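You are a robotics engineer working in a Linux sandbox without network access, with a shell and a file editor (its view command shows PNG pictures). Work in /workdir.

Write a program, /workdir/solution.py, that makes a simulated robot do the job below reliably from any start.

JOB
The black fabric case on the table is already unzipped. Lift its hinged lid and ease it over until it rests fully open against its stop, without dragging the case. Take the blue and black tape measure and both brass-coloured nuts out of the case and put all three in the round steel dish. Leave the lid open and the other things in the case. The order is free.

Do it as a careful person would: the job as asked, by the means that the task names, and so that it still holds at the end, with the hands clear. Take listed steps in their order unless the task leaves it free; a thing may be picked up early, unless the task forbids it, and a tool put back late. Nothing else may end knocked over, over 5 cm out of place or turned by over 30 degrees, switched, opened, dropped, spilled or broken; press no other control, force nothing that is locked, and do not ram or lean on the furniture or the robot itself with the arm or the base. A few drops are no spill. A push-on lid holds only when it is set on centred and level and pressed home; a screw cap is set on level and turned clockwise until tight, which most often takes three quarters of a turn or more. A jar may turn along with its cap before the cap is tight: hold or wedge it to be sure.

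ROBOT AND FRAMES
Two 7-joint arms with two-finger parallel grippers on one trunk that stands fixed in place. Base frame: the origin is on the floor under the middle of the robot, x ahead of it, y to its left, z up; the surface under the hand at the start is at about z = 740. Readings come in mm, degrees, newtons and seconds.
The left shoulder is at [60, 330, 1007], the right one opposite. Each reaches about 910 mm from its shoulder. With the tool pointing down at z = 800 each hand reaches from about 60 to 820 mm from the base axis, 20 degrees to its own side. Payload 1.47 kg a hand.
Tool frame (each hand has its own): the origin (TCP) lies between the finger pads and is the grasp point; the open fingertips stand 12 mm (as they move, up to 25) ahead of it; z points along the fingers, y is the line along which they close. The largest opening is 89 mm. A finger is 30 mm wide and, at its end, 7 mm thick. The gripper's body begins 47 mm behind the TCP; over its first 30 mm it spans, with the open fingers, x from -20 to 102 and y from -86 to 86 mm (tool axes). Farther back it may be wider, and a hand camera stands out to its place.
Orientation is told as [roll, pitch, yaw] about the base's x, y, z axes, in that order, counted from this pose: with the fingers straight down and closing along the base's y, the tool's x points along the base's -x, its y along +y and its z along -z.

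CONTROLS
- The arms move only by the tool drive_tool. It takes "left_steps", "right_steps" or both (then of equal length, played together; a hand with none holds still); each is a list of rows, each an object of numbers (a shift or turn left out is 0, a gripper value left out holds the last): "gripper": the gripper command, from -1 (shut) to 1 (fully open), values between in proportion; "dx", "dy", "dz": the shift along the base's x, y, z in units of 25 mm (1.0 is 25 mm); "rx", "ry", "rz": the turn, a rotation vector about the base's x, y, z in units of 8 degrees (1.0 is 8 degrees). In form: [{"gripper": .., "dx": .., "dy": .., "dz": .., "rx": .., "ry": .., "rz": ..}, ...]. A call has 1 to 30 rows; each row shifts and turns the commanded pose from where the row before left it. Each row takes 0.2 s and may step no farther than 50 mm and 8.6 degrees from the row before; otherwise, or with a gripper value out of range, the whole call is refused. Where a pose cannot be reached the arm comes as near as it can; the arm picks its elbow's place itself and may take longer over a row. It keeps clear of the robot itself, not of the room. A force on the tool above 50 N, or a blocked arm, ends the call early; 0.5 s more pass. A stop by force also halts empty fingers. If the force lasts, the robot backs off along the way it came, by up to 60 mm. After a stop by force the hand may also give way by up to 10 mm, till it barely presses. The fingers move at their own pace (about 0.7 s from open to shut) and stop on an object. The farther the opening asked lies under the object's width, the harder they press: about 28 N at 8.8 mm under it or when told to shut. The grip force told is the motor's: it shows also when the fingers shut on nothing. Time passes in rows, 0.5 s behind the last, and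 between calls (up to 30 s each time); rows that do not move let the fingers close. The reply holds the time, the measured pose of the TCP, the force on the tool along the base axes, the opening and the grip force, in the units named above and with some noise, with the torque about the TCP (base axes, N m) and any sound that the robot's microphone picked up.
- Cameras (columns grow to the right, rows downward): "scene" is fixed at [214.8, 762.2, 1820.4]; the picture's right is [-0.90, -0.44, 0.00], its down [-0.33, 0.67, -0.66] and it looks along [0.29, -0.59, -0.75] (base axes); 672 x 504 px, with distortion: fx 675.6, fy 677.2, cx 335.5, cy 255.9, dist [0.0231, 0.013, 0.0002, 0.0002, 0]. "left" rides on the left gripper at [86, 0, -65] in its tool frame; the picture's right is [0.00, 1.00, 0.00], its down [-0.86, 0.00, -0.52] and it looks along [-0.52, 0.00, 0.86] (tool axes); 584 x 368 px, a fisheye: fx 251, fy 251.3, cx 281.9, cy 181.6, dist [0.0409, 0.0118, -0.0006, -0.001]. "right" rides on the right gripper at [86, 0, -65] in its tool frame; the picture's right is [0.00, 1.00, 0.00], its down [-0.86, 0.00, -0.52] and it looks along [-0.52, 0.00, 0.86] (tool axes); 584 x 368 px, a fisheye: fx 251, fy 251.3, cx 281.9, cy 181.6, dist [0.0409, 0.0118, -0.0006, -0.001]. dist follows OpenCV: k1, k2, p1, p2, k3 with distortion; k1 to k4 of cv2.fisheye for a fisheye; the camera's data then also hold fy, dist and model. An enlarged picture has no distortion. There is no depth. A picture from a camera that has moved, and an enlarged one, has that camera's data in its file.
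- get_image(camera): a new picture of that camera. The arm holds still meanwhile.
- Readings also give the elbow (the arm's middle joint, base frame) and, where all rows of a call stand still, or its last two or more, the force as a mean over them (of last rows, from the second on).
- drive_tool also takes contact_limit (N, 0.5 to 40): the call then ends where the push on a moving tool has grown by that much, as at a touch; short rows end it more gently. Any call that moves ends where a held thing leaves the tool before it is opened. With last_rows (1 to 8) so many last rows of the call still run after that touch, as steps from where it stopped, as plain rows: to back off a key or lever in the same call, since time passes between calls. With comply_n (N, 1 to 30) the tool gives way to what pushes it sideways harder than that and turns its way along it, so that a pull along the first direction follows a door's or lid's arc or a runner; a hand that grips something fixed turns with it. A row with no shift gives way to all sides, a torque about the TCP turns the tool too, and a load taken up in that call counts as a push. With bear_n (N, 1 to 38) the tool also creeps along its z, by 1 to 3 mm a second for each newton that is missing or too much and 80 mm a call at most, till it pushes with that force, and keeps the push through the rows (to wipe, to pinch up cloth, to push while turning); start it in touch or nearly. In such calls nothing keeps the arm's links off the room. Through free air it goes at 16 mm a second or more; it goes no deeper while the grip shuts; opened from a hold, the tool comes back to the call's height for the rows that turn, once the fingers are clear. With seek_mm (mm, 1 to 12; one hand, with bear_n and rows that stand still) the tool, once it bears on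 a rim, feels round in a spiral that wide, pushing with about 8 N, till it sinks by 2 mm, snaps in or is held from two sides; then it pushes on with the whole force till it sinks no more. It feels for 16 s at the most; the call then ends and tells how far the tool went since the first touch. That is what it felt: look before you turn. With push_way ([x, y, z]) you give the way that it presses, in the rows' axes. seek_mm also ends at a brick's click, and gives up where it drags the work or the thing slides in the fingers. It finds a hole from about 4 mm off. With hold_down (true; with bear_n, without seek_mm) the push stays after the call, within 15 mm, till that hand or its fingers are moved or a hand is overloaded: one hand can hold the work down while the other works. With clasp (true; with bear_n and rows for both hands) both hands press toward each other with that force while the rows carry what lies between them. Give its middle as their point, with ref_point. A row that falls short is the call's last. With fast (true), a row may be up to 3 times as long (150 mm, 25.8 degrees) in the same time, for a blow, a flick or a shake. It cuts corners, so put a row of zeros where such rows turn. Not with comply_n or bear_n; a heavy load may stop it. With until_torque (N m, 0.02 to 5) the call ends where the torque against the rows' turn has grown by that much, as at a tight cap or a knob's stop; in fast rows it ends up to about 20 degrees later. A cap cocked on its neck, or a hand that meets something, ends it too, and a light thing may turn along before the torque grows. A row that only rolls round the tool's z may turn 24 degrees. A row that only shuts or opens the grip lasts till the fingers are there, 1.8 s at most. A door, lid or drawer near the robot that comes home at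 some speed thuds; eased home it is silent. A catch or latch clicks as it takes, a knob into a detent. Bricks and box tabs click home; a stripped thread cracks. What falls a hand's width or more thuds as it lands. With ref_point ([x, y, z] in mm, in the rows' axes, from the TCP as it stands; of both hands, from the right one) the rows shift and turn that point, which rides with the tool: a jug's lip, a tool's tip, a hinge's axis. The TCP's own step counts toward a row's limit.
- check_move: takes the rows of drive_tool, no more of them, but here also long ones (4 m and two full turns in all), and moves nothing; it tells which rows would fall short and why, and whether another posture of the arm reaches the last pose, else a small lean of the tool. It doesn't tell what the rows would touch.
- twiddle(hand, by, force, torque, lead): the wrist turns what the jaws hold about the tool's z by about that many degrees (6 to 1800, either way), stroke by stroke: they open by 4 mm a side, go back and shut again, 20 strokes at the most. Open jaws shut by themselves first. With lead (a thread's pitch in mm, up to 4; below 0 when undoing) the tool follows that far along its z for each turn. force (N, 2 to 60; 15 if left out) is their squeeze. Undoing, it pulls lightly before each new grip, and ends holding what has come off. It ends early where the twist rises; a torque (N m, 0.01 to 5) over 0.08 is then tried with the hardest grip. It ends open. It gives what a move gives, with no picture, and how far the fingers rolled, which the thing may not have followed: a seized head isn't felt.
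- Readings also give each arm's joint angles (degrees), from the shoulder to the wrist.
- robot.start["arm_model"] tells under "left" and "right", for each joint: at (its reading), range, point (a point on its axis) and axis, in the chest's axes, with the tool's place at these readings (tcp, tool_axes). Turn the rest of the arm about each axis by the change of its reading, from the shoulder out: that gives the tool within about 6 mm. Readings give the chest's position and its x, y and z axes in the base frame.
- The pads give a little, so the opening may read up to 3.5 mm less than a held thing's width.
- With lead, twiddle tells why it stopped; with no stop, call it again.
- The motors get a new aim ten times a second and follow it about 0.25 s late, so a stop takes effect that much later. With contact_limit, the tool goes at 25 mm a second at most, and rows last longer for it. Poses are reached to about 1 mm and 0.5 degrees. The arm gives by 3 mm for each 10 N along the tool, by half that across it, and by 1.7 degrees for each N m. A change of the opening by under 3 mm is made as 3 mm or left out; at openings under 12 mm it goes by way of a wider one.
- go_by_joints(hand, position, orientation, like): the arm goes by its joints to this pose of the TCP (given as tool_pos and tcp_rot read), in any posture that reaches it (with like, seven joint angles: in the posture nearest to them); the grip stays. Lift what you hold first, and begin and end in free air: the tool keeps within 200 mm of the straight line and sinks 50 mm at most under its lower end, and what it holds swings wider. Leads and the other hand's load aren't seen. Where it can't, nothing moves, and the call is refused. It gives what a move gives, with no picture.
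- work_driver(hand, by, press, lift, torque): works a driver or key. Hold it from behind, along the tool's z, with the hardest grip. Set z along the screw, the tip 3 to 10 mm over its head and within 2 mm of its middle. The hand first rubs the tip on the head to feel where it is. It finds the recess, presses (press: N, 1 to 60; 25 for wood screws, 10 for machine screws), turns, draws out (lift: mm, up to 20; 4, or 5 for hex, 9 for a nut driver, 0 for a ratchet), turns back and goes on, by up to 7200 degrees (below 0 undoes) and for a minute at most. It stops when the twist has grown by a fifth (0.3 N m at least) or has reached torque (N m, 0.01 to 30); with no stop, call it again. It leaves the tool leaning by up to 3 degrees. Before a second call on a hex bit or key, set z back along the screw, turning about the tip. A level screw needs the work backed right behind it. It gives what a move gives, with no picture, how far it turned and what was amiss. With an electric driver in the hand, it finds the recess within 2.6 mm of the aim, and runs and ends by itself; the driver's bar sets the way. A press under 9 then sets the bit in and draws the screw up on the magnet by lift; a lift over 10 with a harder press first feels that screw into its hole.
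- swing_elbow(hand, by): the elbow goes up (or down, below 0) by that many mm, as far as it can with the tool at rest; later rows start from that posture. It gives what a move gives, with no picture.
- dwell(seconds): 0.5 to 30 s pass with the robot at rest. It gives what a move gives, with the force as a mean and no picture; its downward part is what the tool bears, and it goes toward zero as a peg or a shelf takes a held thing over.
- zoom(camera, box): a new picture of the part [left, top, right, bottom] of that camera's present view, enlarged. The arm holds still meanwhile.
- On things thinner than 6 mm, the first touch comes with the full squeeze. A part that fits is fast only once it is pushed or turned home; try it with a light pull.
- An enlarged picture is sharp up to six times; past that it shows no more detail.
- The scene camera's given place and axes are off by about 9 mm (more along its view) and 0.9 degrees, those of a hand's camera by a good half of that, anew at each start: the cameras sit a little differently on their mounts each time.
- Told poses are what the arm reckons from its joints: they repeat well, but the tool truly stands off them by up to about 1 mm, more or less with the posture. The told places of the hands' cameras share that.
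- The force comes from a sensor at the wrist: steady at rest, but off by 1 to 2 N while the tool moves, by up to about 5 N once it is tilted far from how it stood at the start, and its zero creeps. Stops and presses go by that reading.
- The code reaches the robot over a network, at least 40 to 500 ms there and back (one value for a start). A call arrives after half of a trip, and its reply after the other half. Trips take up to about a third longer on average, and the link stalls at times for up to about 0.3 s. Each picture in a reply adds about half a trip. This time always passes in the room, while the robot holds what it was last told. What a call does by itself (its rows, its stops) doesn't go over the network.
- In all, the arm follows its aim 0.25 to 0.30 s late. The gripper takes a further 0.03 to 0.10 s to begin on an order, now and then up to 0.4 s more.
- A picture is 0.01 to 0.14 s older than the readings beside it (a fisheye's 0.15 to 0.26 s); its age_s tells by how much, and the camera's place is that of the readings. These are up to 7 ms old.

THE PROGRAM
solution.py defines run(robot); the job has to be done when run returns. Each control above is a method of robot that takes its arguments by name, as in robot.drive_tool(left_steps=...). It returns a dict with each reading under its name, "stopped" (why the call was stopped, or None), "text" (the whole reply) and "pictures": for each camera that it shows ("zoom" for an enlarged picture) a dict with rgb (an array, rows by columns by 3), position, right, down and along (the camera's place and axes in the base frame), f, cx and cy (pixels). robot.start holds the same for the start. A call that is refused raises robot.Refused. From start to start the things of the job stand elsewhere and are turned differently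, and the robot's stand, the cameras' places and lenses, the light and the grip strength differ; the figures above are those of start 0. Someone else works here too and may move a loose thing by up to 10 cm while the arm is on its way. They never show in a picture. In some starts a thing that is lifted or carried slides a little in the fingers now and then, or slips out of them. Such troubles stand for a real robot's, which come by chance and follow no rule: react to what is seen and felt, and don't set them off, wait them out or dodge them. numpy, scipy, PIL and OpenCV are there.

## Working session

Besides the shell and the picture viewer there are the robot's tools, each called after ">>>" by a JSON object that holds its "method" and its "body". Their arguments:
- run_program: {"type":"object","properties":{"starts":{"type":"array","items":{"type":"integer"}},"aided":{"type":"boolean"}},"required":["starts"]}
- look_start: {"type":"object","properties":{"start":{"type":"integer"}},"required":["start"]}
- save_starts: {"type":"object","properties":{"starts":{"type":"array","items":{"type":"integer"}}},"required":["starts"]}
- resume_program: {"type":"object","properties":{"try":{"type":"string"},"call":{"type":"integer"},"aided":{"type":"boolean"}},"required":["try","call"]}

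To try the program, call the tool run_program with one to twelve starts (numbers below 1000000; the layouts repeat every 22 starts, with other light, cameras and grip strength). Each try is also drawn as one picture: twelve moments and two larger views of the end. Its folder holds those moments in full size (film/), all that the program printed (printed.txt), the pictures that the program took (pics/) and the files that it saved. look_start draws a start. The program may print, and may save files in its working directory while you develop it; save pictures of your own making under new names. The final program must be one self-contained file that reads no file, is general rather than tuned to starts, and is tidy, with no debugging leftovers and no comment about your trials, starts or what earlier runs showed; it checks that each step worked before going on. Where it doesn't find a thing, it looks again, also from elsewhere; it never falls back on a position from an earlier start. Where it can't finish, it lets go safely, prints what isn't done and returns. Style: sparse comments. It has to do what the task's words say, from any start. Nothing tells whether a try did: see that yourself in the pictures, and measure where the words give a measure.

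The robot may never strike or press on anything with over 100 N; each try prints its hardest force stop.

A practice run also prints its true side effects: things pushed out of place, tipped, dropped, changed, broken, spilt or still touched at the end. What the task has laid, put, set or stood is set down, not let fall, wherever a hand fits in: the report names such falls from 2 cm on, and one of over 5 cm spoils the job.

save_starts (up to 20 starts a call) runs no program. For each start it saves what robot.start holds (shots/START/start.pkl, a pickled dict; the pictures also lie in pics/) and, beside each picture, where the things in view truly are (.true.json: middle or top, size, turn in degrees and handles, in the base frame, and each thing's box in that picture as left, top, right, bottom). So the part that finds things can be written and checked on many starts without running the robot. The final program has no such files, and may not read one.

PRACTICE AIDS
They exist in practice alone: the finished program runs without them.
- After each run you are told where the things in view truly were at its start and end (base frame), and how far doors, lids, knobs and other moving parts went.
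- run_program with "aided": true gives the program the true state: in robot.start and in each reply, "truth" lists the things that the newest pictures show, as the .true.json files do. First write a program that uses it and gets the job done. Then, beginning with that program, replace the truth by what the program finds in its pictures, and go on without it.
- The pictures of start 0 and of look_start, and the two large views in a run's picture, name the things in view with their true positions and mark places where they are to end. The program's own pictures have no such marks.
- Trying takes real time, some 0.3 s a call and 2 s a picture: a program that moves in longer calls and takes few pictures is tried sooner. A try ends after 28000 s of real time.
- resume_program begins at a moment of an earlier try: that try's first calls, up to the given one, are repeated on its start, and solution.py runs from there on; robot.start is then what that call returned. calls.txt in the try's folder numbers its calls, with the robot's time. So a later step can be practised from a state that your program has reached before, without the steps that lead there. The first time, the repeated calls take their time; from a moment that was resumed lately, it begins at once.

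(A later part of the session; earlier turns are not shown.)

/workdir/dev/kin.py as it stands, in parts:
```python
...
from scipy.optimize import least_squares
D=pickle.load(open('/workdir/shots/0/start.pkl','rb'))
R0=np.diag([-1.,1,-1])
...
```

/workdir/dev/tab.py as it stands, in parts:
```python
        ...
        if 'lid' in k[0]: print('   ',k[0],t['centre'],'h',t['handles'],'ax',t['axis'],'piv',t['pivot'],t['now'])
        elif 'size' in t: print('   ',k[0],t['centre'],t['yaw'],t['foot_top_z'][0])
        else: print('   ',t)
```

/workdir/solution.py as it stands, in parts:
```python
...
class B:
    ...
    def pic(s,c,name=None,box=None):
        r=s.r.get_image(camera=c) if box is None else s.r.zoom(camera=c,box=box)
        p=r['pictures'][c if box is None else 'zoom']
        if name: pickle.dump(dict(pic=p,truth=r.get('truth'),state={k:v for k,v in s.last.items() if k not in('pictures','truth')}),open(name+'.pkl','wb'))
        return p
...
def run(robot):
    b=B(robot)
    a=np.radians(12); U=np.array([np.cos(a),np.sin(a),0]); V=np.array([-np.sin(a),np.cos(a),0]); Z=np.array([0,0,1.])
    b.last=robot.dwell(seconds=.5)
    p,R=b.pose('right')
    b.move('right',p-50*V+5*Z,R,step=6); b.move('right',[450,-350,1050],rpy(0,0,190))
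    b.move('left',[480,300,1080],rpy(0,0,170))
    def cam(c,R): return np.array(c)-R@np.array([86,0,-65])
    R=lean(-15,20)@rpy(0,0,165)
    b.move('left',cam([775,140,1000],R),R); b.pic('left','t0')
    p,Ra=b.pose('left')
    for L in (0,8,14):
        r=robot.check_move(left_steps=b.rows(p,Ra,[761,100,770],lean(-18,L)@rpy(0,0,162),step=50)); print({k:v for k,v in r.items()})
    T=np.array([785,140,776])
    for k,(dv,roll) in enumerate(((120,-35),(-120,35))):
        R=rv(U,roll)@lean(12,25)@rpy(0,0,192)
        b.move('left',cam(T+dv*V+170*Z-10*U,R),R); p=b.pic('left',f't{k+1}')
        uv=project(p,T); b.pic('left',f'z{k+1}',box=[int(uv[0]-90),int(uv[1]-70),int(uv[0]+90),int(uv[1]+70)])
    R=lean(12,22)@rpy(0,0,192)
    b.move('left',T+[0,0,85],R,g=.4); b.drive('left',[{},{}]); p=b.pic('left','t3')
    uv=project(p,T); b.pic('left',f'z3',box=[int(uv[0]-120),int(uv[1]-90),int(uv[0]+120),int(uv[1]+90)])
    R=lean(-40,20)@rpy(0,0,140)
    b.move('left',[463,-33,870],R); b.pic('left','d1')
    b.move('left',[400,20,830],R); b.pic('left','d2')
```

View /workdir/dev/v.png

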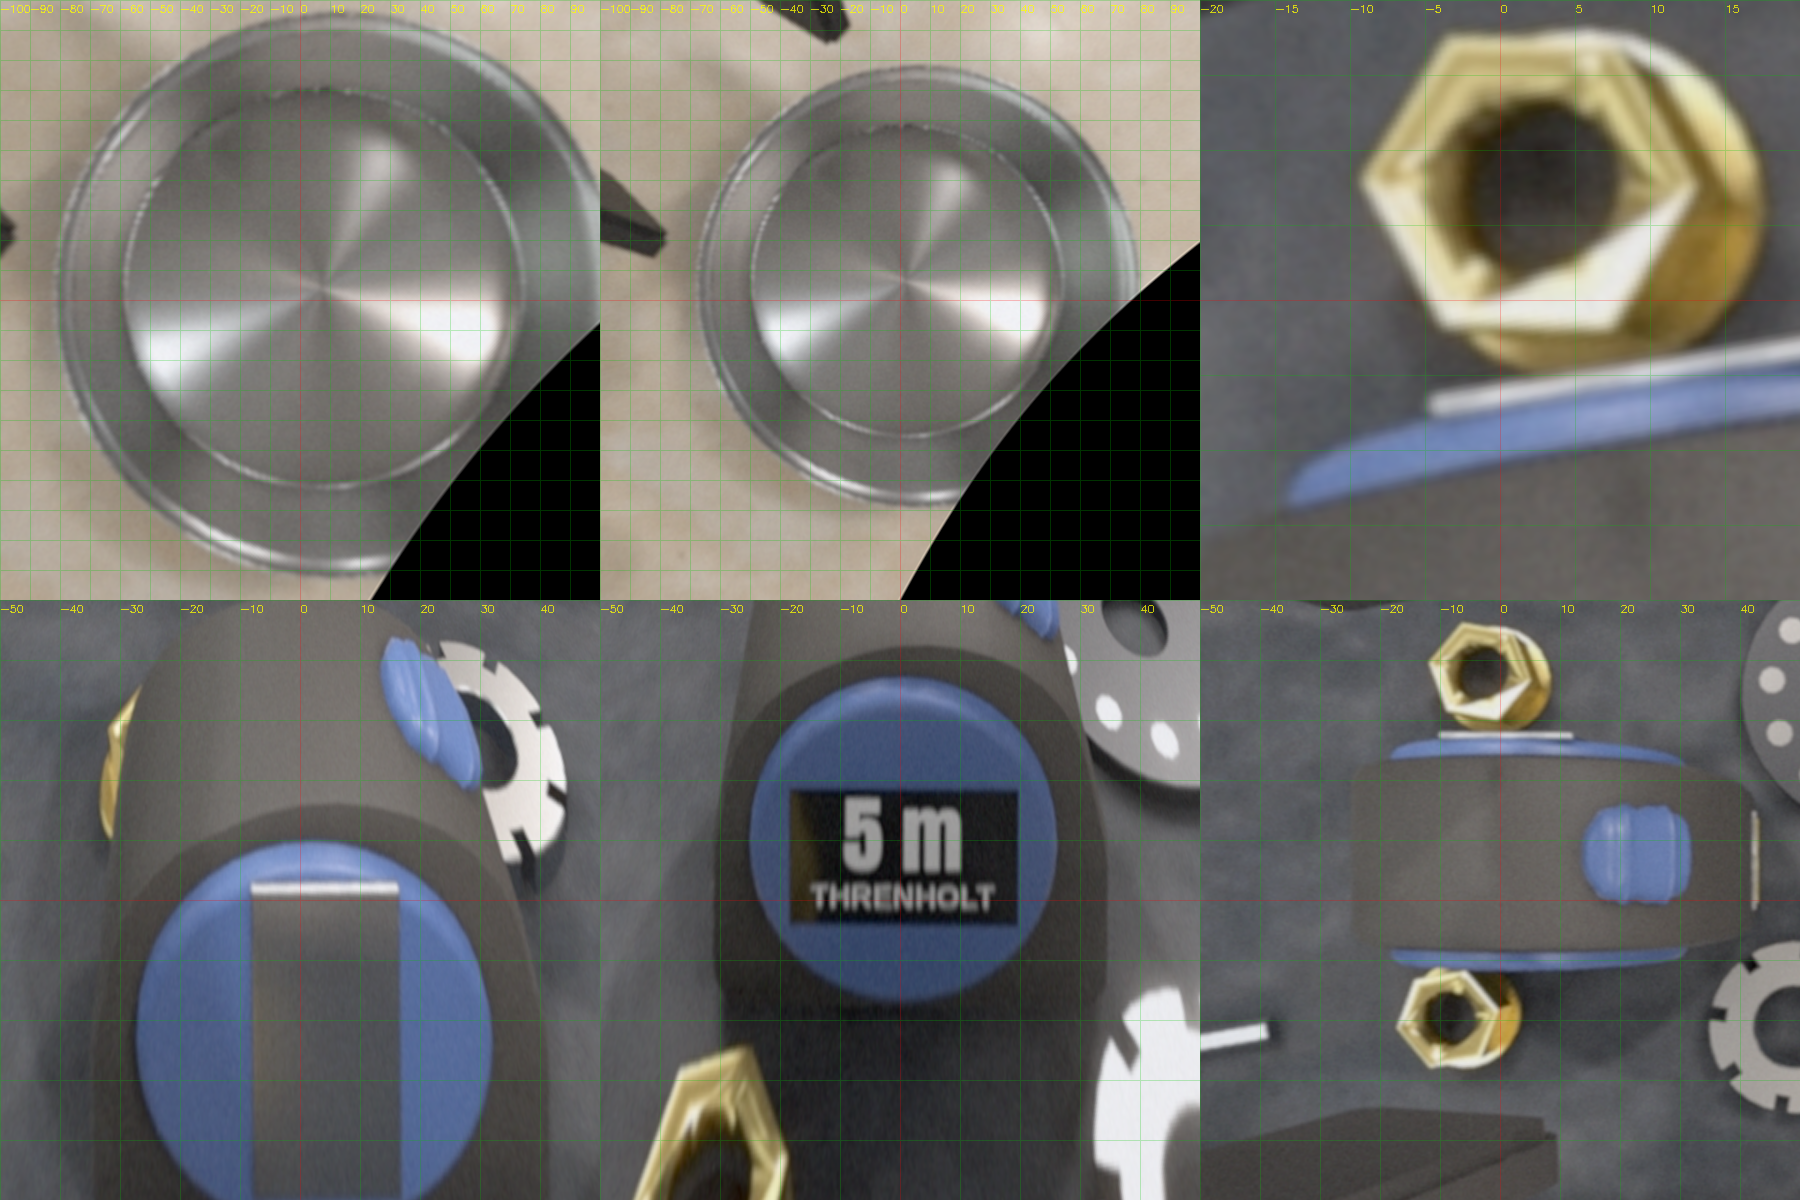

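```bash
mkdir -p /workdir/dev/src; cd /workdir/dev/src; cat > 1_shapes.py <<'E'
"""Open the zip case and move the tape measure and both brass nuts into the steel dish.

Lengths are in mm, angles in degrees, places in the robot's base frame.
"""
from dataclasses import dataclass, replace
from itertools import product

import cv2
import numpy as np
from scipy.optimize import least_squares, minimize
from scipy.spatial.transform import Rotation

TABLE = 740.0
UP = np.array([0.0, 0.0, 1.0])
TOOL_DOWN = np.diag([-1.0, 1.0, -1.0])
CAMERA_ON_TOOL = np.array([86.0, 0.0, -65.0])
FULL_OPENING = 89.0


class Trouble(Exception):
    """A step cannot be done."""


# ---------------------------------------------------------------- geometry

def unit(v):
    return v / np.maximum(np.linalg.norm(v, axis=-1, keepdims=True), 1e-9)


def level(angle):
    return np.array([np.cos(np.radians(angle)), np.sin(np.radians(angle)), 0.0])


def azimuth(v):
    return np.degrees(np.arctan2(v[1], v[0]))


def wrap(angle):
    return (angle + 180.0) % 360.0 - 180.0


def apart(a, b):
    """Horizontal distance."""
    return np.linalg.norm((np.asarray(a)[..., :2] - np.asarray(b)[..., :2]), axis=-1)


def at_height(p, z):
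    return np.array([p[0], p[1], z], float)


def spin(rotvec):
    return cv2.Rodrigues(np.radians(np.asarray(rotvec, float)))[0]


def attitude(heading, lean=0.0, towards=0.0):
    """Tool axes with the camera on the side `heading` and the fingers leaning `towards` an azimuth."""
    return spin(lean * level(towards - 90)) @ spin((heading - 180) * UP) @ TOOL_DOWN


def swing_and_heading(axes):
    pivot = np.cross(-UP, axes[:, 2])
    swing = unit(pivot) * np.degrees(np.arctan2(np.linalg.norm(pivot), -axes[2, 2]))
    return swing, azimuth(spin(-swing) @ axes[:, 0])


def circle(radius, count):
    a = np.linspace(0, 2 * np.pi, count, endpoint=False)
    return radius * np.c_[np.cos(a), np.sin(a), np.zeros(count)]


def rounded_rectangle(half, radius, per_corner=5):
    quarter = np.linspace(0, 90, per_corner)
    signs = ((1, 1), (-1, 1), (-1, -1), (1, -1))
    return np.array([np.r_[np.multiply(sign, np.subtract(half, radius)), 0] + radius * level(90 * k + a)
                     for k, sign in enumerate(signs) for a in quarter])


def box_distance(points, half, radius=0.0):
    q = np.abs(points) - np.asarray(half) + radius
    return np.linalg.norm(np.maximum(q, 0), axis=-1) + np.minimum(q.max(axis=-1), 0) - radius


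def extruded(across, along):
    return box_distance(np.stack([across, along], -1) + 1e3, (1e3, 1e3))


def lattice(*ranges):
    return np.array(list(product(*ranges)), float)


# ---------------------------------------------------------------- the things

@dataclass
class Case:
    """Tray and lid; `yaw` is the way of the hinge's axis, about which the lid opens by `angle`."""
    x: float
    y: float
    yaw: float
    angle: float

    HALF = (138.5, 88.5)
    CORNER = 32.0
    RIM, FLOOR, WALL = 28.0, 3.0, 7.0
    HINGE = np.array([0.0, -91.0, 29.0])
    LID_MIDDLE, LID_EDGE, LID_INNER, LID_OUTER = 91.0, 180.0, 2.0, 15.0
    STOP = 170.0

    @property
    def origin(self):
        return np.array([self.x, self.y, TABLE])

    @property
    def axes(self):
        return spin(self.yaw * UP)

    @property
    def hinge(self):
        return self.origin + self.axes @ self.HINGE

    @property
    def lid_axes(self):
        """Columns: along the hinge, towards the free edge, out of the lid's outer face."""
        return self.axes @ spin([self.angle, 0, 0])

    def bodies(self):
        """Corner points of the tray and of the lid."""
        ring = rounded_rectangle(self.HALF, self.CORNER)
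        tray = np.vstack([ring, ring + self.RIM * UP])
        lid = np.vstack([ring + [0, self.LID_MIDDLE, h] for h in (self.LID_INNER, self.LID_OUTER)])
        return [self.origin + tray @ self.axes.T, self.hinge + lid @ self.lid_axes.T]

    def outside(self, points):
        """Horizontal distance from the tray's outer wall, negative within it."""
        return box_distance(((points - self.origin) @ self.axes)[..., :2], self.HALF, self.CORNER)

    def distance(self, points):
        wall = extruded(np.abs(self.outside(points) + self.WALL / 2) - self.WALL / 2, points[..., 2] - TABLE - self.RIM)
        q = (points - self.hinge) @ self.lid_axes - [0, self.LID_MIDDLE, (self.LID_INNER + self.LID_OUTER) / 2]
        lid = extruded(box_distance(q[..., :2], self.HALF, self.CORNER),
                       np.abs(q[..., 2]) - (self.LID_OUTER - self.LID_INNER) / 2)
        return np.minimum(wall, lid)

    def lid_surface(self, p):
        """Height of the open lid's inner face at p, or None beside the lid."""
        normal = self.lid_axes[:, 2]
        if normal[2] > -0.9:
            return None
        q = p + UP * (self.LID_INNER - (p - self.hinge) @ normal) / normal[2]
        inside = box_distance(((q - self.hinge) @ self.lid_axes)[:2] - [0, self.LID_MIDDLE], self.HALF, self.CORNER) < 0
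        return q[2] if inside else None


@dataclass
class Dish:
    x: float
    y: float

    RIM_RADIUS, FLOOR_RADIUS, RIM, FLOOR = 73.5, 64.0, 41.0, 2.0

    @property
    def origin(self):
        return np.array([self.x, self.y, TABLE])

    def holds(self, thing):
        return apart(thing.centre, self.origin) < self.FLOOR_RADIUS and thing.bottom < TABLE + self.RIM / 2

    def distance(self, points):
        z = points[..., 2] - TABLE
        wall = np.interp(z, [0, self.RIM], [self.FLOOR_RADIUS, self.RIM_RADIUS - 3]) + 2
        return extruded(np.abs(apart(points, self.origin) - wall) - 2, z - self.RIM - 1)


@dataclass
class Thing:
    """A nut or the tape measure; the last of `axes` is the nut's bore or the normal of the tape's faces."""
    kind: str
    centre: np.ndarray
    axes: np.ndarray

    HALVES = {"tape": np.array([36.0, 33.5, 16.5]), "nut": np.array([11.5, 11.5, 5.5])}
    ROUNDING = {"tape": 20.0, "nut": 11.5}

    @property
    def half(self):
        return self.HALVES[self.kind]

    @property
    def on_edge(self):
        return abs(self.axes[2, 2]) < 0.7

    @property
    def bottom(self):
        tilt = min(abs(self.axes[2, 2]), 1.0)
        return self.centre[2] - self.half[2] * tilt - self.half[1] * np.sqrt(1 - tilt ** 2)

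    def points(self):
        ring = rounded_rectangle(self.half[:2], self.ROUNDING[self.kind], 4)
        return self.centre + np.vstack([ring + s * self.half[2] * UP for s in (-1, 0, 1)]) @ self.axes.T

    def distance(self, points):
        q = (points - self.centre) @ self.axes
        return extruded(box_distance(q[..., :2], self.half[:2], self.ROUNDING[self.kind]), np.abs(q[..., 2]) - self.half[2])


def clearance(points, obstacles):
    return np.min([o.distance(points).min(axis=-1) for o in obstacles], axis=0)


# ---------------------------------------------------------------- the gripper, in tool axes

def link_angle(opening):
    return np.arccos((opening / 2 - 9) / 55)


def fingertip(opening):
    """How far the fingertips stand ahead of the TCP."""
    return 55 * np.sin(link_angle(opening)) - 29.9


def finger_bodies(opening):
    """Corner points of the pad and of the bar behind it, for both fingers."""
    y, z = opening / 2, fingertip(opening)
    pad = lattice((-16, 16), (y, y + 7), (z - 39, z))
    bar = lattice((-8, 8), (y + 7, y + 13.5), (z - 42, z - 9))
    return [part * [1, side, 1] for side in (-1, 1) for part in (pad, bar)]


def knuckle(opening):
    a = link_angle(opening) - np.radians(25.5)
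    return 35 + 57 * np.cos(a), 57 * np.sin(a) - 91


def gripper_points(opening):
    y, z = opening / 2, fingertip(opening)
    links = np.linspace((y + 17, z - 45), knuckle(opening), 4)
    side = np.vstack([
        lattice((-16, -8, 0, 8, 16), (y, y + 7), z - np.array([0, 8, 16, 26, 39])),
        lattice((-8, 8), (y + 13.5,), z - np.array([8, 16, 26, 39])),
        [(x, *link) for x in (-7, 7) for link in links],
        lattice((-25, 0, 25), (8, 30, 50), (-47, -80)),
        lattice((-55,), (17,), (-80, -120)),
        lattice((-38, 0, 38), (45,), (-150, -200)),
        [(94, 13, -62), (109, 13, -85), (75, 13, -75)]])
    return np.vstack([side, side * [1, -1, 1]])
E
cat > 3_hand.py <<'E'
# ---------------------------------------------------------------- moving a hand

class Hand:
    REACH = (260.0, 632.0)
    HEADING_RANGE = 140.0

    def __init__(self, robot, side):
        self.robot, self.side = robot, side
        self.sign = 1 if side == "left" else -1
        self.reply = robot.start
        self.shoulder = np.add(robot.start["chest position"], robot.start["arm_model"][side]["point"][0])
        self.camera = HandCamera()
        self.holding = False

    @property
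    def place(self):
        return np.array(self.reply[f"{self.side}_tool_pos"], float)

    @property
    def axes(self):
        return Rotation.from_euler("xyz", self.reply[f"{self.side}_tcp_rot"], degrees=True).as_matrix() @ TOOL_DOWN

    @property
    def opening(self):
        return self.reply[f"{self.side}_gripper_width"]

    @property
    def force(self):
        return np.array(self.reply[f"{self.side}_contact_force"], float)

    def outward(self, place):
        return azimuth(place - self.shoulder)

    def stretch(self, place, axes):
        """Least distance of the wrist joint from the shoulder at this pose."""
        gap = self.shoulder - (place - 247 * axes[:, 2])
        along = gap @ axes[:, 2]
        return np.hypot(np.linalg.norm(gap - along * axes[:, 2]) - 76, along)

    def reaches(self, place, axes):
        twist = wrap(swing_and_heading(axes)[1] - self.outward(place))
        return self.REACH[0] < self.stretch(place, axes) < self.REACH[1] and abs(twist) < self.HEADING_RANGE

    def drive(self, rows, **options):
        """Runs the rows; returns why they were stopped, if they were."""
        for first in range(0, len(rows), 30):
            self.reply = self.robot.drive_tool(**{f"{self.side}_steps": rows[first:first + 30]}, **options)
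            if self.reply["stopped"]:
                return self.reply["stopped"]
        return None

    def follow(self, poses, **options):
        """Goes through the poses (place, axes, opening or None), one a row."""
        rows, place, axes = [], self.place, self.axes
        for next_place, next_axes, opening in poses:
            step = np.r_[(next_place - place) / 25, Rotation.from_matrix(next_axes @ axes.T).as_rotvec(degrees=True) / 8]
            count = max(1, int(np.ceil(max(np.linalg.norm(step[:3]) / 1.9, np.linalg.norm(step[3:])))))
            row = dict(zip(("dx", "dy", "dz", "rx", "ry", "rz"), map(float, step / count)))
            if opening is not None:
                row["gripper"] = self.command(opening)
            rows += [dict(row) for _ in range(count)]
            place, axes = next_place, next_axes
        return self.drive(rows, **options)

    def move(self, *stops, step=30.0, opening=None, **options):
        """Goes straight from stop (place, axes) to stop, turning the way that the last joint allows."""
        place = self.place
        swing, heading = swing_and_heading(self.axes)
        expected = self.outward(place) + self.sign * self.reply[f"{self.side}_joint angles"][6]
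        state = np.r_[place, swing, expected + wrap(heading - expected)]
        poses = []
        for place, axes in stops:
            swing, heading = swing_and_heading(axes)
            goal = np.r_[place, swing, self.outward(place) + wrap(heading - self.outward(place))]
            change = goal - state
            rows = max(np.linalg.norm(change[:3]) / step, np.linalg.norm(change[3:]) / min(7.5, step / 3))
            for s in np.linspace(state, goal, max(1, int(np.ceil(rows))) + 1)[1:]:
                poses.append((s[:3], spin(s[3:6]) @ attitude(s[6]), opening))
            state = goal
        return self.follow(poses, **options)

    def travel(self, place, axes, height, step=35.0, opening=None):
        """Goes up to the height if below it, across, and down to the pose."""
        stops = []
        if self.place[2] < height - 2:
            stops.append((at_height(self.place, height), self.axes))
        if place[2] < height - 2:
            stops.append((at_height(place, height), axes))
        return self.move(*stops, (place, axes), step=step, opening=opening)

    def shift(self, by, step=20.0, **options):
        return self.move((self.place + by, self.axes), step=step, **options)

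    def is_at(self, place, axes):
        return np.linalg.norm(self.place - place) < 4 and np.linalg.norm(self.axes - axes) < 0.06

    @staticmethod
    def command(opening):
        return float(np.clip(2 * opening / FULL_OPENING - 1, -1, 1))

    def grip(self, opening):
        return self.drive([{"gripper": self.command(opening)}, {}, {}])

    def look(self):
        picture = self.robot.get_image(camera=self.side)["pictures"][self.side]
        return self.camera.view(picture, self.place, self.axes, self.opening)
E
cat > 4_plan.py <<'E'
# ---------------------------------------------------------------- planning

HOVER = 75.0


@dataclass
class Grasp:
    hand: Hand
    place: np.ndarray
    axes: np.ndarray
    opening: float
    width: float
    cost: float
    room: float = 0.0


def lid_path(case, end, tilt, overshoot):
    """Poses that keep the lid's corner loosely between the pads from where it stands to its stop, and let it go."""
    upright = attitude(case.yaw + 90 + 90 * end, tilt, case.yaw + 90 + 90 * end)
    thickness = Case.LID_OUTER - Case.LID_INNER
    last = Case.STOP + overshoot

    def pose(angle, out=0.0):
        roll = np.clip(angle - 90, -30, 48)
        skew = np.radians(angle - 90 - roll)
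        radius = np.interp(angle, [130, Case.STOP], [166, 178])
        opening = max(np.interp(angle, [case.angle, case.angle + 12], [58, 28]), thickness + 15 + 42 * abs(np.sin(skew)))
        resting = Case.LID_OUTER - (opening / 2 - (Case.LID_EDGE - radius) * np.sin(skew)) / np.cos(skew)
        height = np.interp(angle, [case.angle, case.angle + 30], [(Case.LID_INNER + Case.LID_OUTER) / 2, resting])
        place = case.hinge + replace(case, angle=angle).lid_axes @ [105 * end, radius + out, height]
        return place, spin(roll * level(case.yaw)) @ upright, opening

    angles = np.r_[np.arange(case.angle, last - 12, 2.0), np.arange(max(case.angle, last - 12), last + 0.1, 0.75)]
    place, axes, opening = pose(case.angle)
    back = -unit(axes[:, 2] - case.lid_axes[:, 2] * (axes[:, 2] @ case.lid_axes[:, 2]))
    entry = [(place + d * back, axes, opening) for d in np.arange(95, -1, -5)]
    return entry, [pose(a) for a in angles] + [pose(last, out) for out in np.arange(3, 46, 3)]


def plan_lid(hands, case, dish, overshoot):
    """The hand, the way in and the arc that open the lid with most reach to spare."""
    plans = []
    for hand, end, tilt in product(hands, (-1, 1), (45, 30, 15)):
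        entry, arc = lid_path(case, end, tilt, overshoot)
        poses = entry[::4] + arc[::4] + arc[-1:]
        if not all(hand.reaches(place, axes) for place, axes, _ in poses):
            continue
        points = np.vstack([place + gripper_points(opening) @ axes.T for place, axes, opening in poses])
        if points[:, 2].min() > TABLE + 8 and dish.distance(points).min() > 8:
            plans.append((max(hand.stretch(*pose[:2]) for pose in poses) - 2 * tilt, hand, entry, arc))
    return min(plans, key=lambda plan: plan[0])[1:] if plans else None


def grasp_attitudes(hand, thing):
    """Yields (axes, width between the pads, cost) for the ways to close on the thing."""
    outward = hand.outward(thing.centre)
    if thing.kind == "nut":
        ways = [(outward + 90 + turn, 21.0, 0.0) for turn in range(-90, 90, 15)]
    elif thing.on_edge:
        ways = [(azimuth(thing.axes[:, 2]), 2 * thing.half[2], 0.0)]
    else:
        ways = [(azimuth(thing.axes[:, k]) + turn, 2 * thing.half[k] + abs(turn) / 5, abs(turn) / 3 - 2 * k)
                for k in (0, 1) for turn in (0, -15, 15, -30, 30)]
    for (closing, width, cost), side in product(ways, (-90, 90)):
        heading = closing + side
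        twist = wrap(heading - outward)
        forward = level(heading) * np.sign(np.cos(np.radians(twist)) + 1e-6)
        sideways = level(closing) * np.sign(level(closing) @ level(outward) + 1e-6)
        for lean, tip in product(range(0, 51, 4), (0, 6, 12, 18)):
            way = lean * forward + tip * sideways
            axes = attitude(heading, np.linalg.norm(way), azimuth(way))
            if thing.kind == "tape" and thing.on_edge and tip == 0:
                normal = thing.axes[:, 2] * np.sign(thing.axes[:, 2] @ axes[:, 1])
                axes = spin(np.degrees(np.cross(axes[:, 1], normal))) @ axes
            yield axes, width, cost + 0.25 * lean + 1.2 * tip + abs(twist) / 30


def plan_grasp(hand, thing, obstacles, clutter):
    """The cheapest way for this hand to take the thing; clutter(points) tells how much lies unmodelled under them."""
    if thing.kind == "nut":
        fits = [(44, 0, 0, 0.0), (36, 0, 0, 2.0), (30, 0, 0, 5.0)]
        fits += [(opening, dx, dy, 5.0) for opening, dx, dy in product((36,), (-8, 0, 8), (-5, 0, 5)) if dx or dy]
    elif thing.on_edge:
        fits = [(62, 0, 0, 0.0), (50, 0, 0, 3.0), (50, 0, -5, 5.0), (50, 0, 5, 5.0)]
    else:
        fits = [(FULL_OPENING, 0, dy, abs(dy) / 2) for dy in (0, -5, 5)]
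    best = None
    for axes, width, base_cost in sorted(grasp_attitudes(hand, thing), key=lambda way: way[2]):
        if best and base_cost > best.cost:
            break
        for opening, dx, dy, extra in fits:
            if thing.kind == "tape" and thing.on_edge:
                place = thing.centre + axes @ [0, dy, -12]
            else:
                tips = lattice((-16, 16), (-opening / 2 - 7, opening / 2 + 7), (fingertip(opening),)) @ axes.T
                place = thing.centre - axes @ [dx + np.clip(-30 * axes[2, 0], -7, 7), dy, fingertip(width) - 4]
                lift = 2.0 if thing.kind == "nut" else 3.0 + fingertip(width) - fingertip(opening)
                rise = thing.bottom + lift - place[2] - tips[:, 2].min()
                place = place + rise * (UP if thing.kind == "nut" else axes[:, 2] / axes[2, 2])
            if not all(hand.reaches(place + h * UP, axes) for h in (0, HOVER + 25)):
                break
            points = place + gripper_points(opening) @ axes.T
            room = clearance(np.vstack([points + h * UP for h in (0, 12, 30)]), obstacles)
            low = points[points[:, 2] < thing.bottom + 12]
            cost = base_cost + extra + 1.5 * max(0, 7 - room) + 4 * max(0, 2 - room) + 25 * clutter(low)
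            if best is None or cost < best.cost:
                best = Grasp(hand, place, axes, opening, width, cost, room)
    return best


def plan_set_down(hand, thing, dish, placed, more_to_come):
    """Pose at which the held thing stands on the dish's floor, clear of the wall and of what lies there already."""
    obstacles = [dish] + placed
    floor = dish.origin + Dish.FLOOR * UP
    grid = lattice(np.arange(-54, 55, 4), np.arange(-54, 55, 4), (0,))
    grid = floor + grid[apart(grid, np.zeros(2)) <= 54]
    free = np.min([o.distance(grid + 8 * UP) for o in obstacles], axis=0)
    spots = grid[free > thing.half[2]]
    if not len(spots):
        spots = grid[np.argsort(-free)[:20]]
    raised = (thing.centre[2] - thing.bottom) * UP
    shape = np.vstack([hand.place + gripper_points(min(hand.opening + 9, FULL_OPENING)) @ hand.axes.T, thing.points()])
    shape = shape[shape[:, 2] < thing.bottom + 95] - thing.centre
    facing = wrap(hand.outward(floor) - swing_and_heading(hand.axes)[1])
    best = None
    for twist in range(-120, 121, 15):
        turn = spin((facing + twist) * UP)
        axes, offset = turn @ hand.axes, raised + turn @ (hand.place - thing.centre)
        room = clearance(spots[:, None] + raised + shape @ turn.T, obstacles)
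        score = 3 * np.minimum(room, 7) + 0.2 * np.minimum(room, 14) - abs(twist) / 25
        if more_to_come:
            taken = replace(thing, centre=raised, axes=turn @ thing.axes)
            score += 0.7 * np.minimum(taken.distance(grid[None, ::3] + 8 * UP - spots[:, None]), free[::3]).max(axis=1)
        for i in np.argsort(-score)[:40]:
            if best and score[i] <= best[0]:
                break
            if all(hand.reaches(spots[i] + offset + h * UP, axes) for h in (0, HOVER)):
                best = (score[i], spots[i] + offset, axes, replace(thing, centre=spots[i] + raised, axes=turn @ thing.axes))
    return best[1:] if best else None


def view_pose(hand, target, distance, slant=0.0, side=0.0):
    """A pose that shows the target from `distance`, `slant` off the vertical towards the azimuth `side`."""
    eye = target + distance * (UP * np.cos(np.radians(slant)) + level(side) * np.sin(np.radians(slant)))
    for back in (0, 15, 30, 45):
        outward = hand.outward(target)
        tilt = spin(back * level(outward - 90))
        for lean in (20, 10, 30, 0):
            axes = tilt @ spin(0.7 * slant * level(side + 90)) @ attitude(outward, lean, outward)
            place = target + tilt @ (eye - target) - axes @ CAMERA_ON_TOOL
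            if hand.reaches(place, axes):
                return place, axes
    return None
E
cat > ../aided_vision.py <<'E'
class HandCamera:
    def view(self, picture, place, axes, opening):
        return picture
E
cat > ../aided_job.py <<'E'
import pickle
class Rec:
    def __init__(s, robot):
        s._r=robot; s.start=robot.start; s.Refused=robot.Refused; s.last=robot.start; s.truth=robot.start.get('truth'); s.n=0; s.tag=''
        pickle.dump(robot.start,open('start.pkl','wb'))
    def drive_tool(s,**k):
        r=s.last=s._r.drive_tool(**k); h='left' if 'left_steps' in k else 'right'
        print(f"  [{s.tag}] t{r['t']} {h} {r[h+'_tool_pos']} {r[h+'_tcp_rot']} F{r[h+'_contact_force']} w{r[h+'_gripper_width']} g{r[h+'_finger_force']} q4,6,7 {[r[h+'_joint angles'][i] for i in (3,5,6)]}", r['stopped'] or '', *[l for l in r['text'].split('\n') if not l.startswith(('t:','left','right','chest'))])
        return r
    def get_image(s,camera):
        r=s._r.get_image(camera=camera); s.truth=r.get('truth'); s.n+=1
        pickle.dump(dict(pic=r['pictures'][camera],cam=camera,tag=s.tag,truth=s.truth,state={k:v for k,v in s.last.items() if k not in('pictures','truth')}),open(f'p{s.n:02d}_{s.tag}.pkl','wb'))
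        return r
def true_things(truth):
    out=[]
    for t in truth:
        if t['name']=='axle nut': out.append(Thing('nut',np.array(t['centre'])+[0,0,.5],np.eye(3)))
        if t['name']=='tape measure':
            c=np.array(t['centre']); u=level(t['yaw'])
            if t['foot_top_z'][1]-t['foot_top_z'][0]>50: out.append(Thing('tape',c,np.c_[u,UP,np.cross(u,UP)]))
            else: out.append(Thing('tape',c,spin(t['yaw']*UP)))
    return out
def true_case(truth):
    l=[t for t in truth if t['name']=='case lid'][0]; yaw=azimuth(l['axis']); c=np.array(l['pivot'])+91*level(yaw+90)
    return Case(c[0],c[1],yaw,l['now'])
def true_dish(truth):
    d=[t for t in truth if t['name']=='parts dish']
    return Dish(*d[0]['centre'][:2]) if d else None
def run(robot):
    robot=Rec(robot); left,right=hands=[Hand(robot,s) for s in ('left','right')]
    case=true_case(robot.truth); dish=true_dish(robot.truth)
    def park(h,z=1000):
        p=np.array([330,h.sign*470,1060.]); h.travel(p,attitude(h.outward(p)),z)
    robot.tag='park'
    left.travel(*view_pose(left,case.origin,400,25,case.yaw+90),1000); left.look()
    left.travel(*view_pose(left,dish.origin,380),1000); left.look()
    park(left); left.look()
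    hand,entry,arc=plan_lid(hands,case,dish,2.0)
    robot.tag='lidlook'
    hand.travel(*view_pose(hand,dish.origin,380),1000); hand.look()
    hand.travel(*view_pose(hand,case.origin,400),1000); hand.look()
    hand.travel(*entry[0][:2],1000,opening=entry[0][2]); hand.look()
    case=true_case(robot.truth); hand,entry,arc=plan_lid(hands,case,dish,2.0)
    robot.tag='lid'
    hand.follow(entry,contact_limit=6); hand.look()
    hand.follow(arc,contact_limit=8)
    hand.shift(110*UP); hand.look(); case=true_case(robot.truth); print(case)
    park(hand,900)
    placed=[]
    for n in range(7):
        robot.tag='look'
        left.travel(*view_pose(left,case.origin,270),880,opening=89); left.look(); case=true_case(robot.truth)
        todo=[t for t in true_things(robot.truth) if not dish.holds(t)]
        if not todo:
            left.travel(*view_pose(left,dish.origin,300),880,opening=89); left.look(); dish=true_dish(robot.truth)
            todo=[t for t in true_things(robot.truth) if not dish.holds(t)]
            if not todo: break
        thing=sorted(todo,key=lambda t:t.kind!='tape')[0]
        if thing.kind=='tape':
            for side in (90,-90):
                left.travel(*view_pose(left,thing.centre,220,30,left.outward(thing.centre)+side),850); left.look()
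        for k in range(3):
            things=true_things(robot.truth); thing=min([t for t in things if t.kind==thing.kind],key=lambda t:apart(t.centre,thing.centre))
            g=plan_grasp(left,thing,[case,dish]+[t for t in things if t is not thing],lambda p:0)
            print(thing.kind,thing.centre,'grasp',g.place.round(1),np.round(swing_and_heading(g.axes)[0],1),round(swing_and_heading(g.axes)[1]),g.opening,round(g.cost,1),round(g.room,1))
            robot.tag='hover_'+thing.kind
            left.travel(g.place+HOVER*UP,g.axes,850,opening=g.opening); left.look()
            if min(apart(t.centre,thing.centre) for t in true_things(robot.truth) if t.kind==thing.kind)<2: break
            print('MOVED')
        robot.tag='down_'+thing.kind
        left.move((g.place+25*UP,g.axes),step=15); left.look()
        left.move((g.place+2*UP,g.axes),step=4,contact_limit=4)
        if thing.kind=='nut':
            left.shift(-8*UP,step=.8,contact_limit=2.5); left.shift(2.5*UP,step=2)
        else: left.move((g.place,g.axes))
        left.grip(0); left.look()
        rel=left.axes.T@(thing.centre-left.place); relR=left.axes.T@thing.axes
        held=lambda: replace(thing,centre=left.place+left.axes@rel,axes=left.axes@relR)
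        robot.tag='lift_'+thing.kind
        left.shift(15*UP,step=5); left.shift((TABLE+75-held().bottom)*UP,step=15); left.look()
        if left.opening<10: print('LOST'); continue
        lost=False
        for k in range(3):
            place,axes,spot=plan_set_down(left,held(),dish,placed,len(placed)<2)
            robot.tag='carry_'+thing.kind
            left.move((at_height(place,left.place[2]),axes),step=25); left.look()
            if left.opening<10 or left.reply['stopped']: lost=True; break
            d=true_dish(robot.truth); moved=apart(d.origin,dish.origin)>2; dish=d
            if not moved: break
            print('DISH MOVED'); placed=[t for t in true_things(robot.truth) if dish.holds(t)]
        if lost:
            print('LOST'); robot.tag='lost'; left.travel(*view_pose(left,left.place*[1,1,0]+TABLE*UP,300),880,opening=89); left.look(); continue
        robot.tag='set_'+thing.kind
        if not left.move((place+5*UP,axes),step=5,contact_limit=4): left.shift(-12*UP,step=1,contact_limit=2.5)
        left.look()
        left.grip(left.opening+10); left.shift(85*UP,step=15); robot.tag='done_'+thing.kind; left.look()
        placed=[t for t in true_things(robot.truth) if dish.holds(t)]; print('placed',[(t.kind,t.centre-dish.origin) for t in placed],'meant',spot.centre-dish.origin)
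    park(left,900)
E
cd ..; cat src/1_shapes.py aided_vision.py src/3_hand.py src/4_plan.py aided_job.py > ../solution.py; cd ..; cat > dev/t_plan.py <<'E'
import sys,time,pickle; sys.path.insert(0,'/workdir')
from solution import *
class R: start=pickle.load(open('/workdir/shots/0/start.pkl','rb'))
L,Rr=Hand(R,'left'),Hand(R,'right'); case=Case(768,138,12,49.6); dish=Dish(516,115)
t=time.time(); h,e,a=plan_lid([L,Rr],case,dish,2); print(h.side,len(e),len(a),time.time()-t)
for p in e[:1]+a[::6]: print(p[0].round(),round(p[2]),round(h.stretch(*p[:2])),(p[0]+gripper_points(p[2])@p[1].T)[:,2].min().round())
case.angle=170; u=level(10)
ths=[Thing('tape',np.array([785,139,776.5]),np.c_[u,UP,np.cross(u,UP)]),Thing('nut',np.array([755,176,748.5]),np.eye(3)),Thing('nut',np.array([761,100,748.5]),np.eye(3))]
for dish in (Dish(516,115),Dish(269,-75),Dish(348,226),Dish(449,283),Dish(300,330)):
  placed=[]
  for i,th in enumerate(ths):
    t=time.time(); g=plan_grasp(L,th,[case,dish]+ths[i+1:],lambda p:0); print(g.place.round(1),swing_and_heading(g.axes),g.opening,g.cost,g.room,time.time()-t)
    L.reply=dict(left_tool_pos=g.place,left_tcp_rot=Rotation.from_matrix(g.axes@TOOL_DOWN).as_euler('xyz',degrees=True),left_gripper_width=g.width)
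    t=time.time(); p,ax,s=plan_set_down(L,th,dish,placed,i<2); print('    ',(s.centre-dish.origin),swing_and_heading(ax)[1]-L.outward(p),clearance(np.vstack([p+gripper_points(g.width+9)@ax.T,s.points()]),[dish]+placed),time.time()-t); placed.append(s)
E
python3 dev/t_plan.py
```

```text
right 20 88 0.06065106391906738
[588. 154. 952.] 58 564 911.0
[663. 126. 901.] 58 582 860.0
[669. 100. 918.] 28 565 882.0
[675.  71. 929.] 28 536 895.0
[682.  39. 935.] 28 509 904.0
[689.   5. 933.] 28 487 902.0
[696. -28. 925.] 28 470 891.0
[702. -59. 910.] 28 461 874.0
[708. -86. 889.] 28 458 854.0
[ 713. -110.  866.] 34 460 829.0
[ 717. -128.  840.] 42 464 801.0
[ 719. -135.  828.] 46 466 788.0
[ 720. -140.  819.] 49 468 777.0
[ 720. -143.  808.] 51 470 766.0
[ 724. -161.  811.] 51 471 768.0
[ 728. -178.  813.] 51 473 771.0
[781.7 138.4 788. ] (array([  2.77837084, -15.75692405,   0.        ]), np.float64(9.999999999999996)) 62 4.825550382864765 9.91106803945479 0.006852388381958008
     [ -6.  -26.   35.5] 2.946755088116756 7.140237920412687 0.4705040454864502
[755.5 175.7 769.6] (array([-1.84710252, -3.54798707,  0.        ]), np.float64(-27.501745162942026)) 44 1.5 9.825366153494883 0.034361839294433594
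     [-6.  34.   7.5] -48.27729037104095 9.258205758728081 0.5624289512634277
[762.6  99.5 771.4] (array([ -3.74248393, -11.40148298,   0.        ]), np.float64(-18.172182313706692)) 44 3.0 8.67472394476465 0.03542470932006836
     [34.  10.   7.5] -107.36405171178724 6.841556168469123 0.44446706771850586
[781.7 138.4 788. ] (array([  2.77837084, -15.75692405,   0.        ]), np.float64(9.999999999999996)) 62 4.825550382864765 9.91106803945479 0.006850004196166992
     [-22.  -14.   35.5] 3.2675894956925475 7.924392375677371 0.45122575759887695
[755.5 175.7 769.6] (array([-1.84710252, -3.54798707,  0.        ]), np.float64(-27.501745162942026)) 44 1.5 9.825366153494883 0.03605914115905762
     [10.  34.   7.5] -63.18300438247987 7.082894740623374 0.5819911956787109
[762.6  99.5 771.4] (array([ -3.74248393, -11.40148298,   0.        ]), np.float64(-18.172182313706692)) 44 3.0 8.67472394476465 0.040876150131225586
     [ 30.  -10.    7.5] -92.43625851857911 8.273781884404684 0.41959524154663086
[781.7 138.4 788. ] (array([  2.77837084, -15.75692405,   0.        ]), np.float64(9.999999999999996)) 62 4.825550382864765 9.91106803945479 0.0071904659271240234
     [ 22.  -10.   35.5] -90.23965529175189 9.851874511654046 0.5112283229827881
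[755.5 175.7 769.6] (array([-1.84710252, -3.54798707,  0.        ]), np.float64(-27.501745162942026)) 44 1.5 9.825366153494883 0.03918886184692383
     [38.  34.   7.5] -97.6321464351163 -1.7789105362481905 0.5734701156616211
[762.6  99.5 771.4] (array([ -3.74248393, -11.40148298,   0.        ]), np.float64(-18.172182313706692)) 44 3.0 8.67472394476465 0.03591012954711914
     [-10.  -50.    7.5] -110.58250421612367 -1.6798610701516736 0.5323898792266846
[781.7 138.4 788. ] (array([  2.77837084, -15.75692405,   0.        ]), np.float64(9.999999999999996)) 62 4.825550382864765 9.91106803945479 0.007328510284423828
     [  6.  -22.   35.5] 18.166325313056937 11.116240971342563 0.4724118709564209
[755.5 175.7 769.6] (array([-1.84710252, -3.54798707,  0.        ]), np.float64(-27.501745162942026)) 44 1.5 9.825366153494883 0.03812599182128906
     [-26.   26.    7.5] -33.523368524943095 7.04818587256645 0.5771267414093018
[762.6  99.5 771.4] (array([ -3.74248393, -11.40148298,   0.        ]), np.float64(-18.172182313706692)) 44 3.0 8.67472394476465 0.04156994819641113
     [22.  30.   7.5] -94.28260870914377 6.843805578958722 0.43633198738098145
[781.7 138.4 788. ] (array([  2.77837084, -15.75692405,   0.        ]), np.float64(9.999999999999996)) 62 4.825550382864765 9.91106803945479 0.006394863128662109Traceback (most recent call last):
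  File "/workdir/dev/t_plan.py", line 14, in <module>
    t=time.time(); p,ax,s=plan_set_down(L,th,dish,placed,i<2); print('    ',(s.centre-dish.origin),swing_and_heading(ax)[1]-L.outward(p),clearance(np.vstack([p+gripper_points(g.width+9)@ax.T,s.points()]),[dish]+placed),time.time()-t); placed.append(s)
                   ^^^^^^
TypeError: cannot unpack non-iterable NoneType object
```

```bash
cd /workdir; sed -i 's/REACH = (260.0, 632.0)/REACH = (175.0, 632.0)/' dev/src/3_hand.py; cd dev; cat src/1_shapes.py aided_vision.py src/3_hand.py src/4_plan.py aided_job.py > ../solution.py; cd ..; python3 dev/t_plan.py | grep '^  ' | tail -9
```

```text
     [  2.  -22.   35.5] 18.821263684954708 11.75955715182829 0.481900691986084
     [-14.   34.    7.5] -50.425739649965045 8.77021653429415 0.6175730228424072
     [30.  26.   7.5] -95.7750732685099 4.398300849709358 0.43416357040405273
     [ -6.  -26.   35.5] -11.192486112400369 7.196512966881983 0.5098941326141357
     [-18.   34.    7.5] -64.7952930173982 6.690001325472849 0.594886302947998
     [26.  18.   7.5] -92.65630027466172 7.3721995329657375 0.47882080078125
     [26.   6.  35.5] -76.98852472253641 7.268288820433781 0.5118675231933594
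     [ 18.  -42.    7.5] 84.10931846021712 -1.3185102552010903 0.6657943725585938
     [-18.  -50.    7.5] 117.30895441708876 -0.7148339133677837 0.5529975891113281
```

>>> {"method": "run_program", "body": {"starts": [11], "aided": true}}

```text
start 11: the program ran to its end; ended at 200 s after 105 calls; force stops 0; side effects: none; picture: runs/007_start11/film.png
truly, at the start (base frame, mm): case lid middle [726.0, 98.0, 845.0], turned to 49.6 degrees (shut 0.0, open 170.0); tape measure middle [735.0, 139.0, 776.0], turned 10.0 degrees; parts dish middle [348.0, 226.0, 761.0], turned 73.0 degrees; axle nut middle [705.0, 176.0, 748.0], turned -90.0 degrees; axle nut middle [711.0, 100.0, 748.0], turned -70.0 degrees; plus key middle [566.0, 346.0, 785.0], slid to -0.0 (shut 0.0, open 2.0); power key middle [553.0, 344.0, 771.0], slid to -0.0 (shut 0.0, open 2.0); minus key middle [540.0, 342.0, 757.0], slid to -0.0 (shut 0.0, open 2.0); handlebar display middle [583.0, 319.0, 767.0], turned -90.0 degrees; display lead middle [573.0, 439.0, 752.0]
truly, at the end (base frame, mm): case lid middle [756.0, -40.0, 774.0], turned to 170.0 degrees (shut 0.0, open 170.0); tape measure middle [343.0, 199.0, 787.0], turned -20.0 degrees; parts dish middle [348.0, 226.0, 761.0], turned 73.0 degrees; axle nut middle [335.0, 255.0, 759.0], turned -139.0 degrees; axle nut middle [378.0, 238.0, 759.0], turned -5.0 degrees; plus key middle [566.0, 346.0, 785.0], slid to -0.0 (shut 0.0, open 2.0); power key middle [553.0, 344.0, 771.0], slid to -0.0 (shut 0.0, open 2.0); minus key middle [540.0, 342.0, 757.0], slid to -0.0 (shut 0.0, open 2.0); display lead middle [573.0, 439.0, 752.0]; handlebar display middle [583.0, 319.0, 767.0], turned -90.0 degrees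; throttle grip middle [655.0, 431.0, 760.0], turned to -0.0 degrees (shut 0.0, open 65.0)
truly, parts that move: case lid turns from 0 (shut) to 170 (open) degrees: 49.6 at the start, 49.6 to 170 on the way, 170 at the end; plus key slides from 0 (shut) to 2 (open) mm: -0 at the start, -0 to -0 on the way, -0 at the end; power key slides from 0 (shut) to 2 (open) mm: -0 at the start, -0 to -0 on the way, -0 at the end; minus key slides from 0 (shut) to 2 (open) mm: -0 at the start, -0 to -0 on the way, -0 at the end; left clamp screw turns from 0 (shut) to 360 (open) degrees: 0 at the start, 0 to 0 on the way, 0 at the end; throttle grip turns from 0 (shut) to 65 (open) degrees: -0 at the start, -0 to -0 on the way, -0 at the end; left clamp band turns from 0 (shut) to 15 (open) degrees: -0 at the start, -0 to -0 on the way, -0 at the end; zip slider slides from 0 (shut) to 197 (open) mm: 197 at the start, 197 to 197 on the way, 197 at the end
nut] t162.1 left [711.9, 99.8, 794.9] [0.3, 0.1, 160.7] F[0.8, -0.3, 0.6] w44.4 g0.1 q4,6,7 [59.2, 64.8, -6.9] 
  [down_nut] t164.9 left [711.3, 99.3, 770.2] [-0.1, -0.3, 160.2] F[0.0, -0.2, -0.3] w44.4 g0.1 q4,6,7 [59.3, 62.8, -7.2] 
  [down_nut] t167.6 left [711.5, 99.0, 766.2] [-0.1, -0.3, 160.2] F[0.4, -0.3, 1.1] w44.4 g0.3 q4,6,7 [59.1, 62.5, -7.2] stopped in row 9 (left hand): the force on the tool changed by as much as was asked; the commanded pose now lies on the row's line, as far along as the tool got stopped in row 9 (left hand): the force on the tool changed by as much as was asked; the commanded pose now lies on the row's line, as far along as the tool got
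  [down_nut] t168.9 left [711.2, 99.5, 768.5] [-0.1, -0.3, 160.2] F[0.5, -0.4, -0.1] w44.4 g0.0 q4,6,7 [59.3, 62.6, -7.1] 
  [down_nut] t170.9 left [711.1, 99.4, 768.3] [-0.1, -0.3, 160.2] F[0.5, -0.3, -0.2] w19.1 g26.2 q4,6,7 [59.3, 62.6, -7.1] 
  [lift_nut] t173.1 left [710.5, 99.6, 783.4] [-0.1, -0.3, 160.2] F[0.0, -0.2, -0.4] w19.1 g26.2 q4,6,7 [59.4, 64.0, -7.0] 
  [lift_nut] t174.8 left [710.8, 100.0, 839.6] [-0.1, -0.3, 160.2] F[0.4, -0.3, -0.5] w19.1 g25.7 q4,6,7 [56.8, 70.2, -6.3] 
  [carry_nut] t179.9 left [378.7, 239.0, 840.4] [-0.3, -0.3, -124.6] F[0.7, -0.6, 0.0] w19.1 g25.8 q4,6,7 [154.4, 40.7, 81.2] 
  [set_nut] t184.2 left [379.0, 240.6, 779.2] [-0.1, -0.1, -125.1] F[0.2, -0.2, 0.8] w19.1 g25.9 q4,6,7 [157.2, 25.6, 73.7] stopped in row 14 (left hand): the force on the tool changed by as much as was asked; the commanded pose now lies on the row's line, as far along as the tool got stopped in row 14 (left hand): the force on the tool changed by as much as was asked; the commanded pose now lies on the row's line, as far along as the tool got
  [set_nut] t186.6 left [379.1, 240.5, 779.2] [-0.1, 0.0, -125.1] F[0.4, -0.6, 0.2] w29.7 g0.0 q4,6,7 [157.2, 25.6, 73.7] 
  [set_nut] t188.7 left [379.0, 240.4, 864.1] [-0.1, 0.0, -125.1] F[0.3, -0.3, -0.2] w29.7 g0.0 q4,6,7 [153.0, 45.6, 81.3] 
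placed [('tape', array([ -5., -27.,  47.])), ('nut', array([-13. ,  29. ,  19.5])), ('nut', array([30. , 12. , 19.5]))] meant [30.  14.   7.5]
  [look] t192.6 left [662.9, 154.6, 919.3] [0.0, 19.8, 163.9] F[0.7, -0.9, 0.1] w88.8 g0.1 q4,6,7 [105.3, 35.8, -12.1] 
  [look] t196.4 left [278.6, 250.9, 961.7] [-0.1, 10.4, 160.1] F[0.5, -0.4, 0.5] w88.8 g0.1 q4,6,7 [164.6, 70.6, 16.9] 
  [look] t199.5 left [329.4, 470.2, 1061.0] [0.3, -0.5, -152.5] F[0.2, -0.7, 0.1] w88.8 g0.1 q4,6,7 [130.7, 88.4, 24.8]
```

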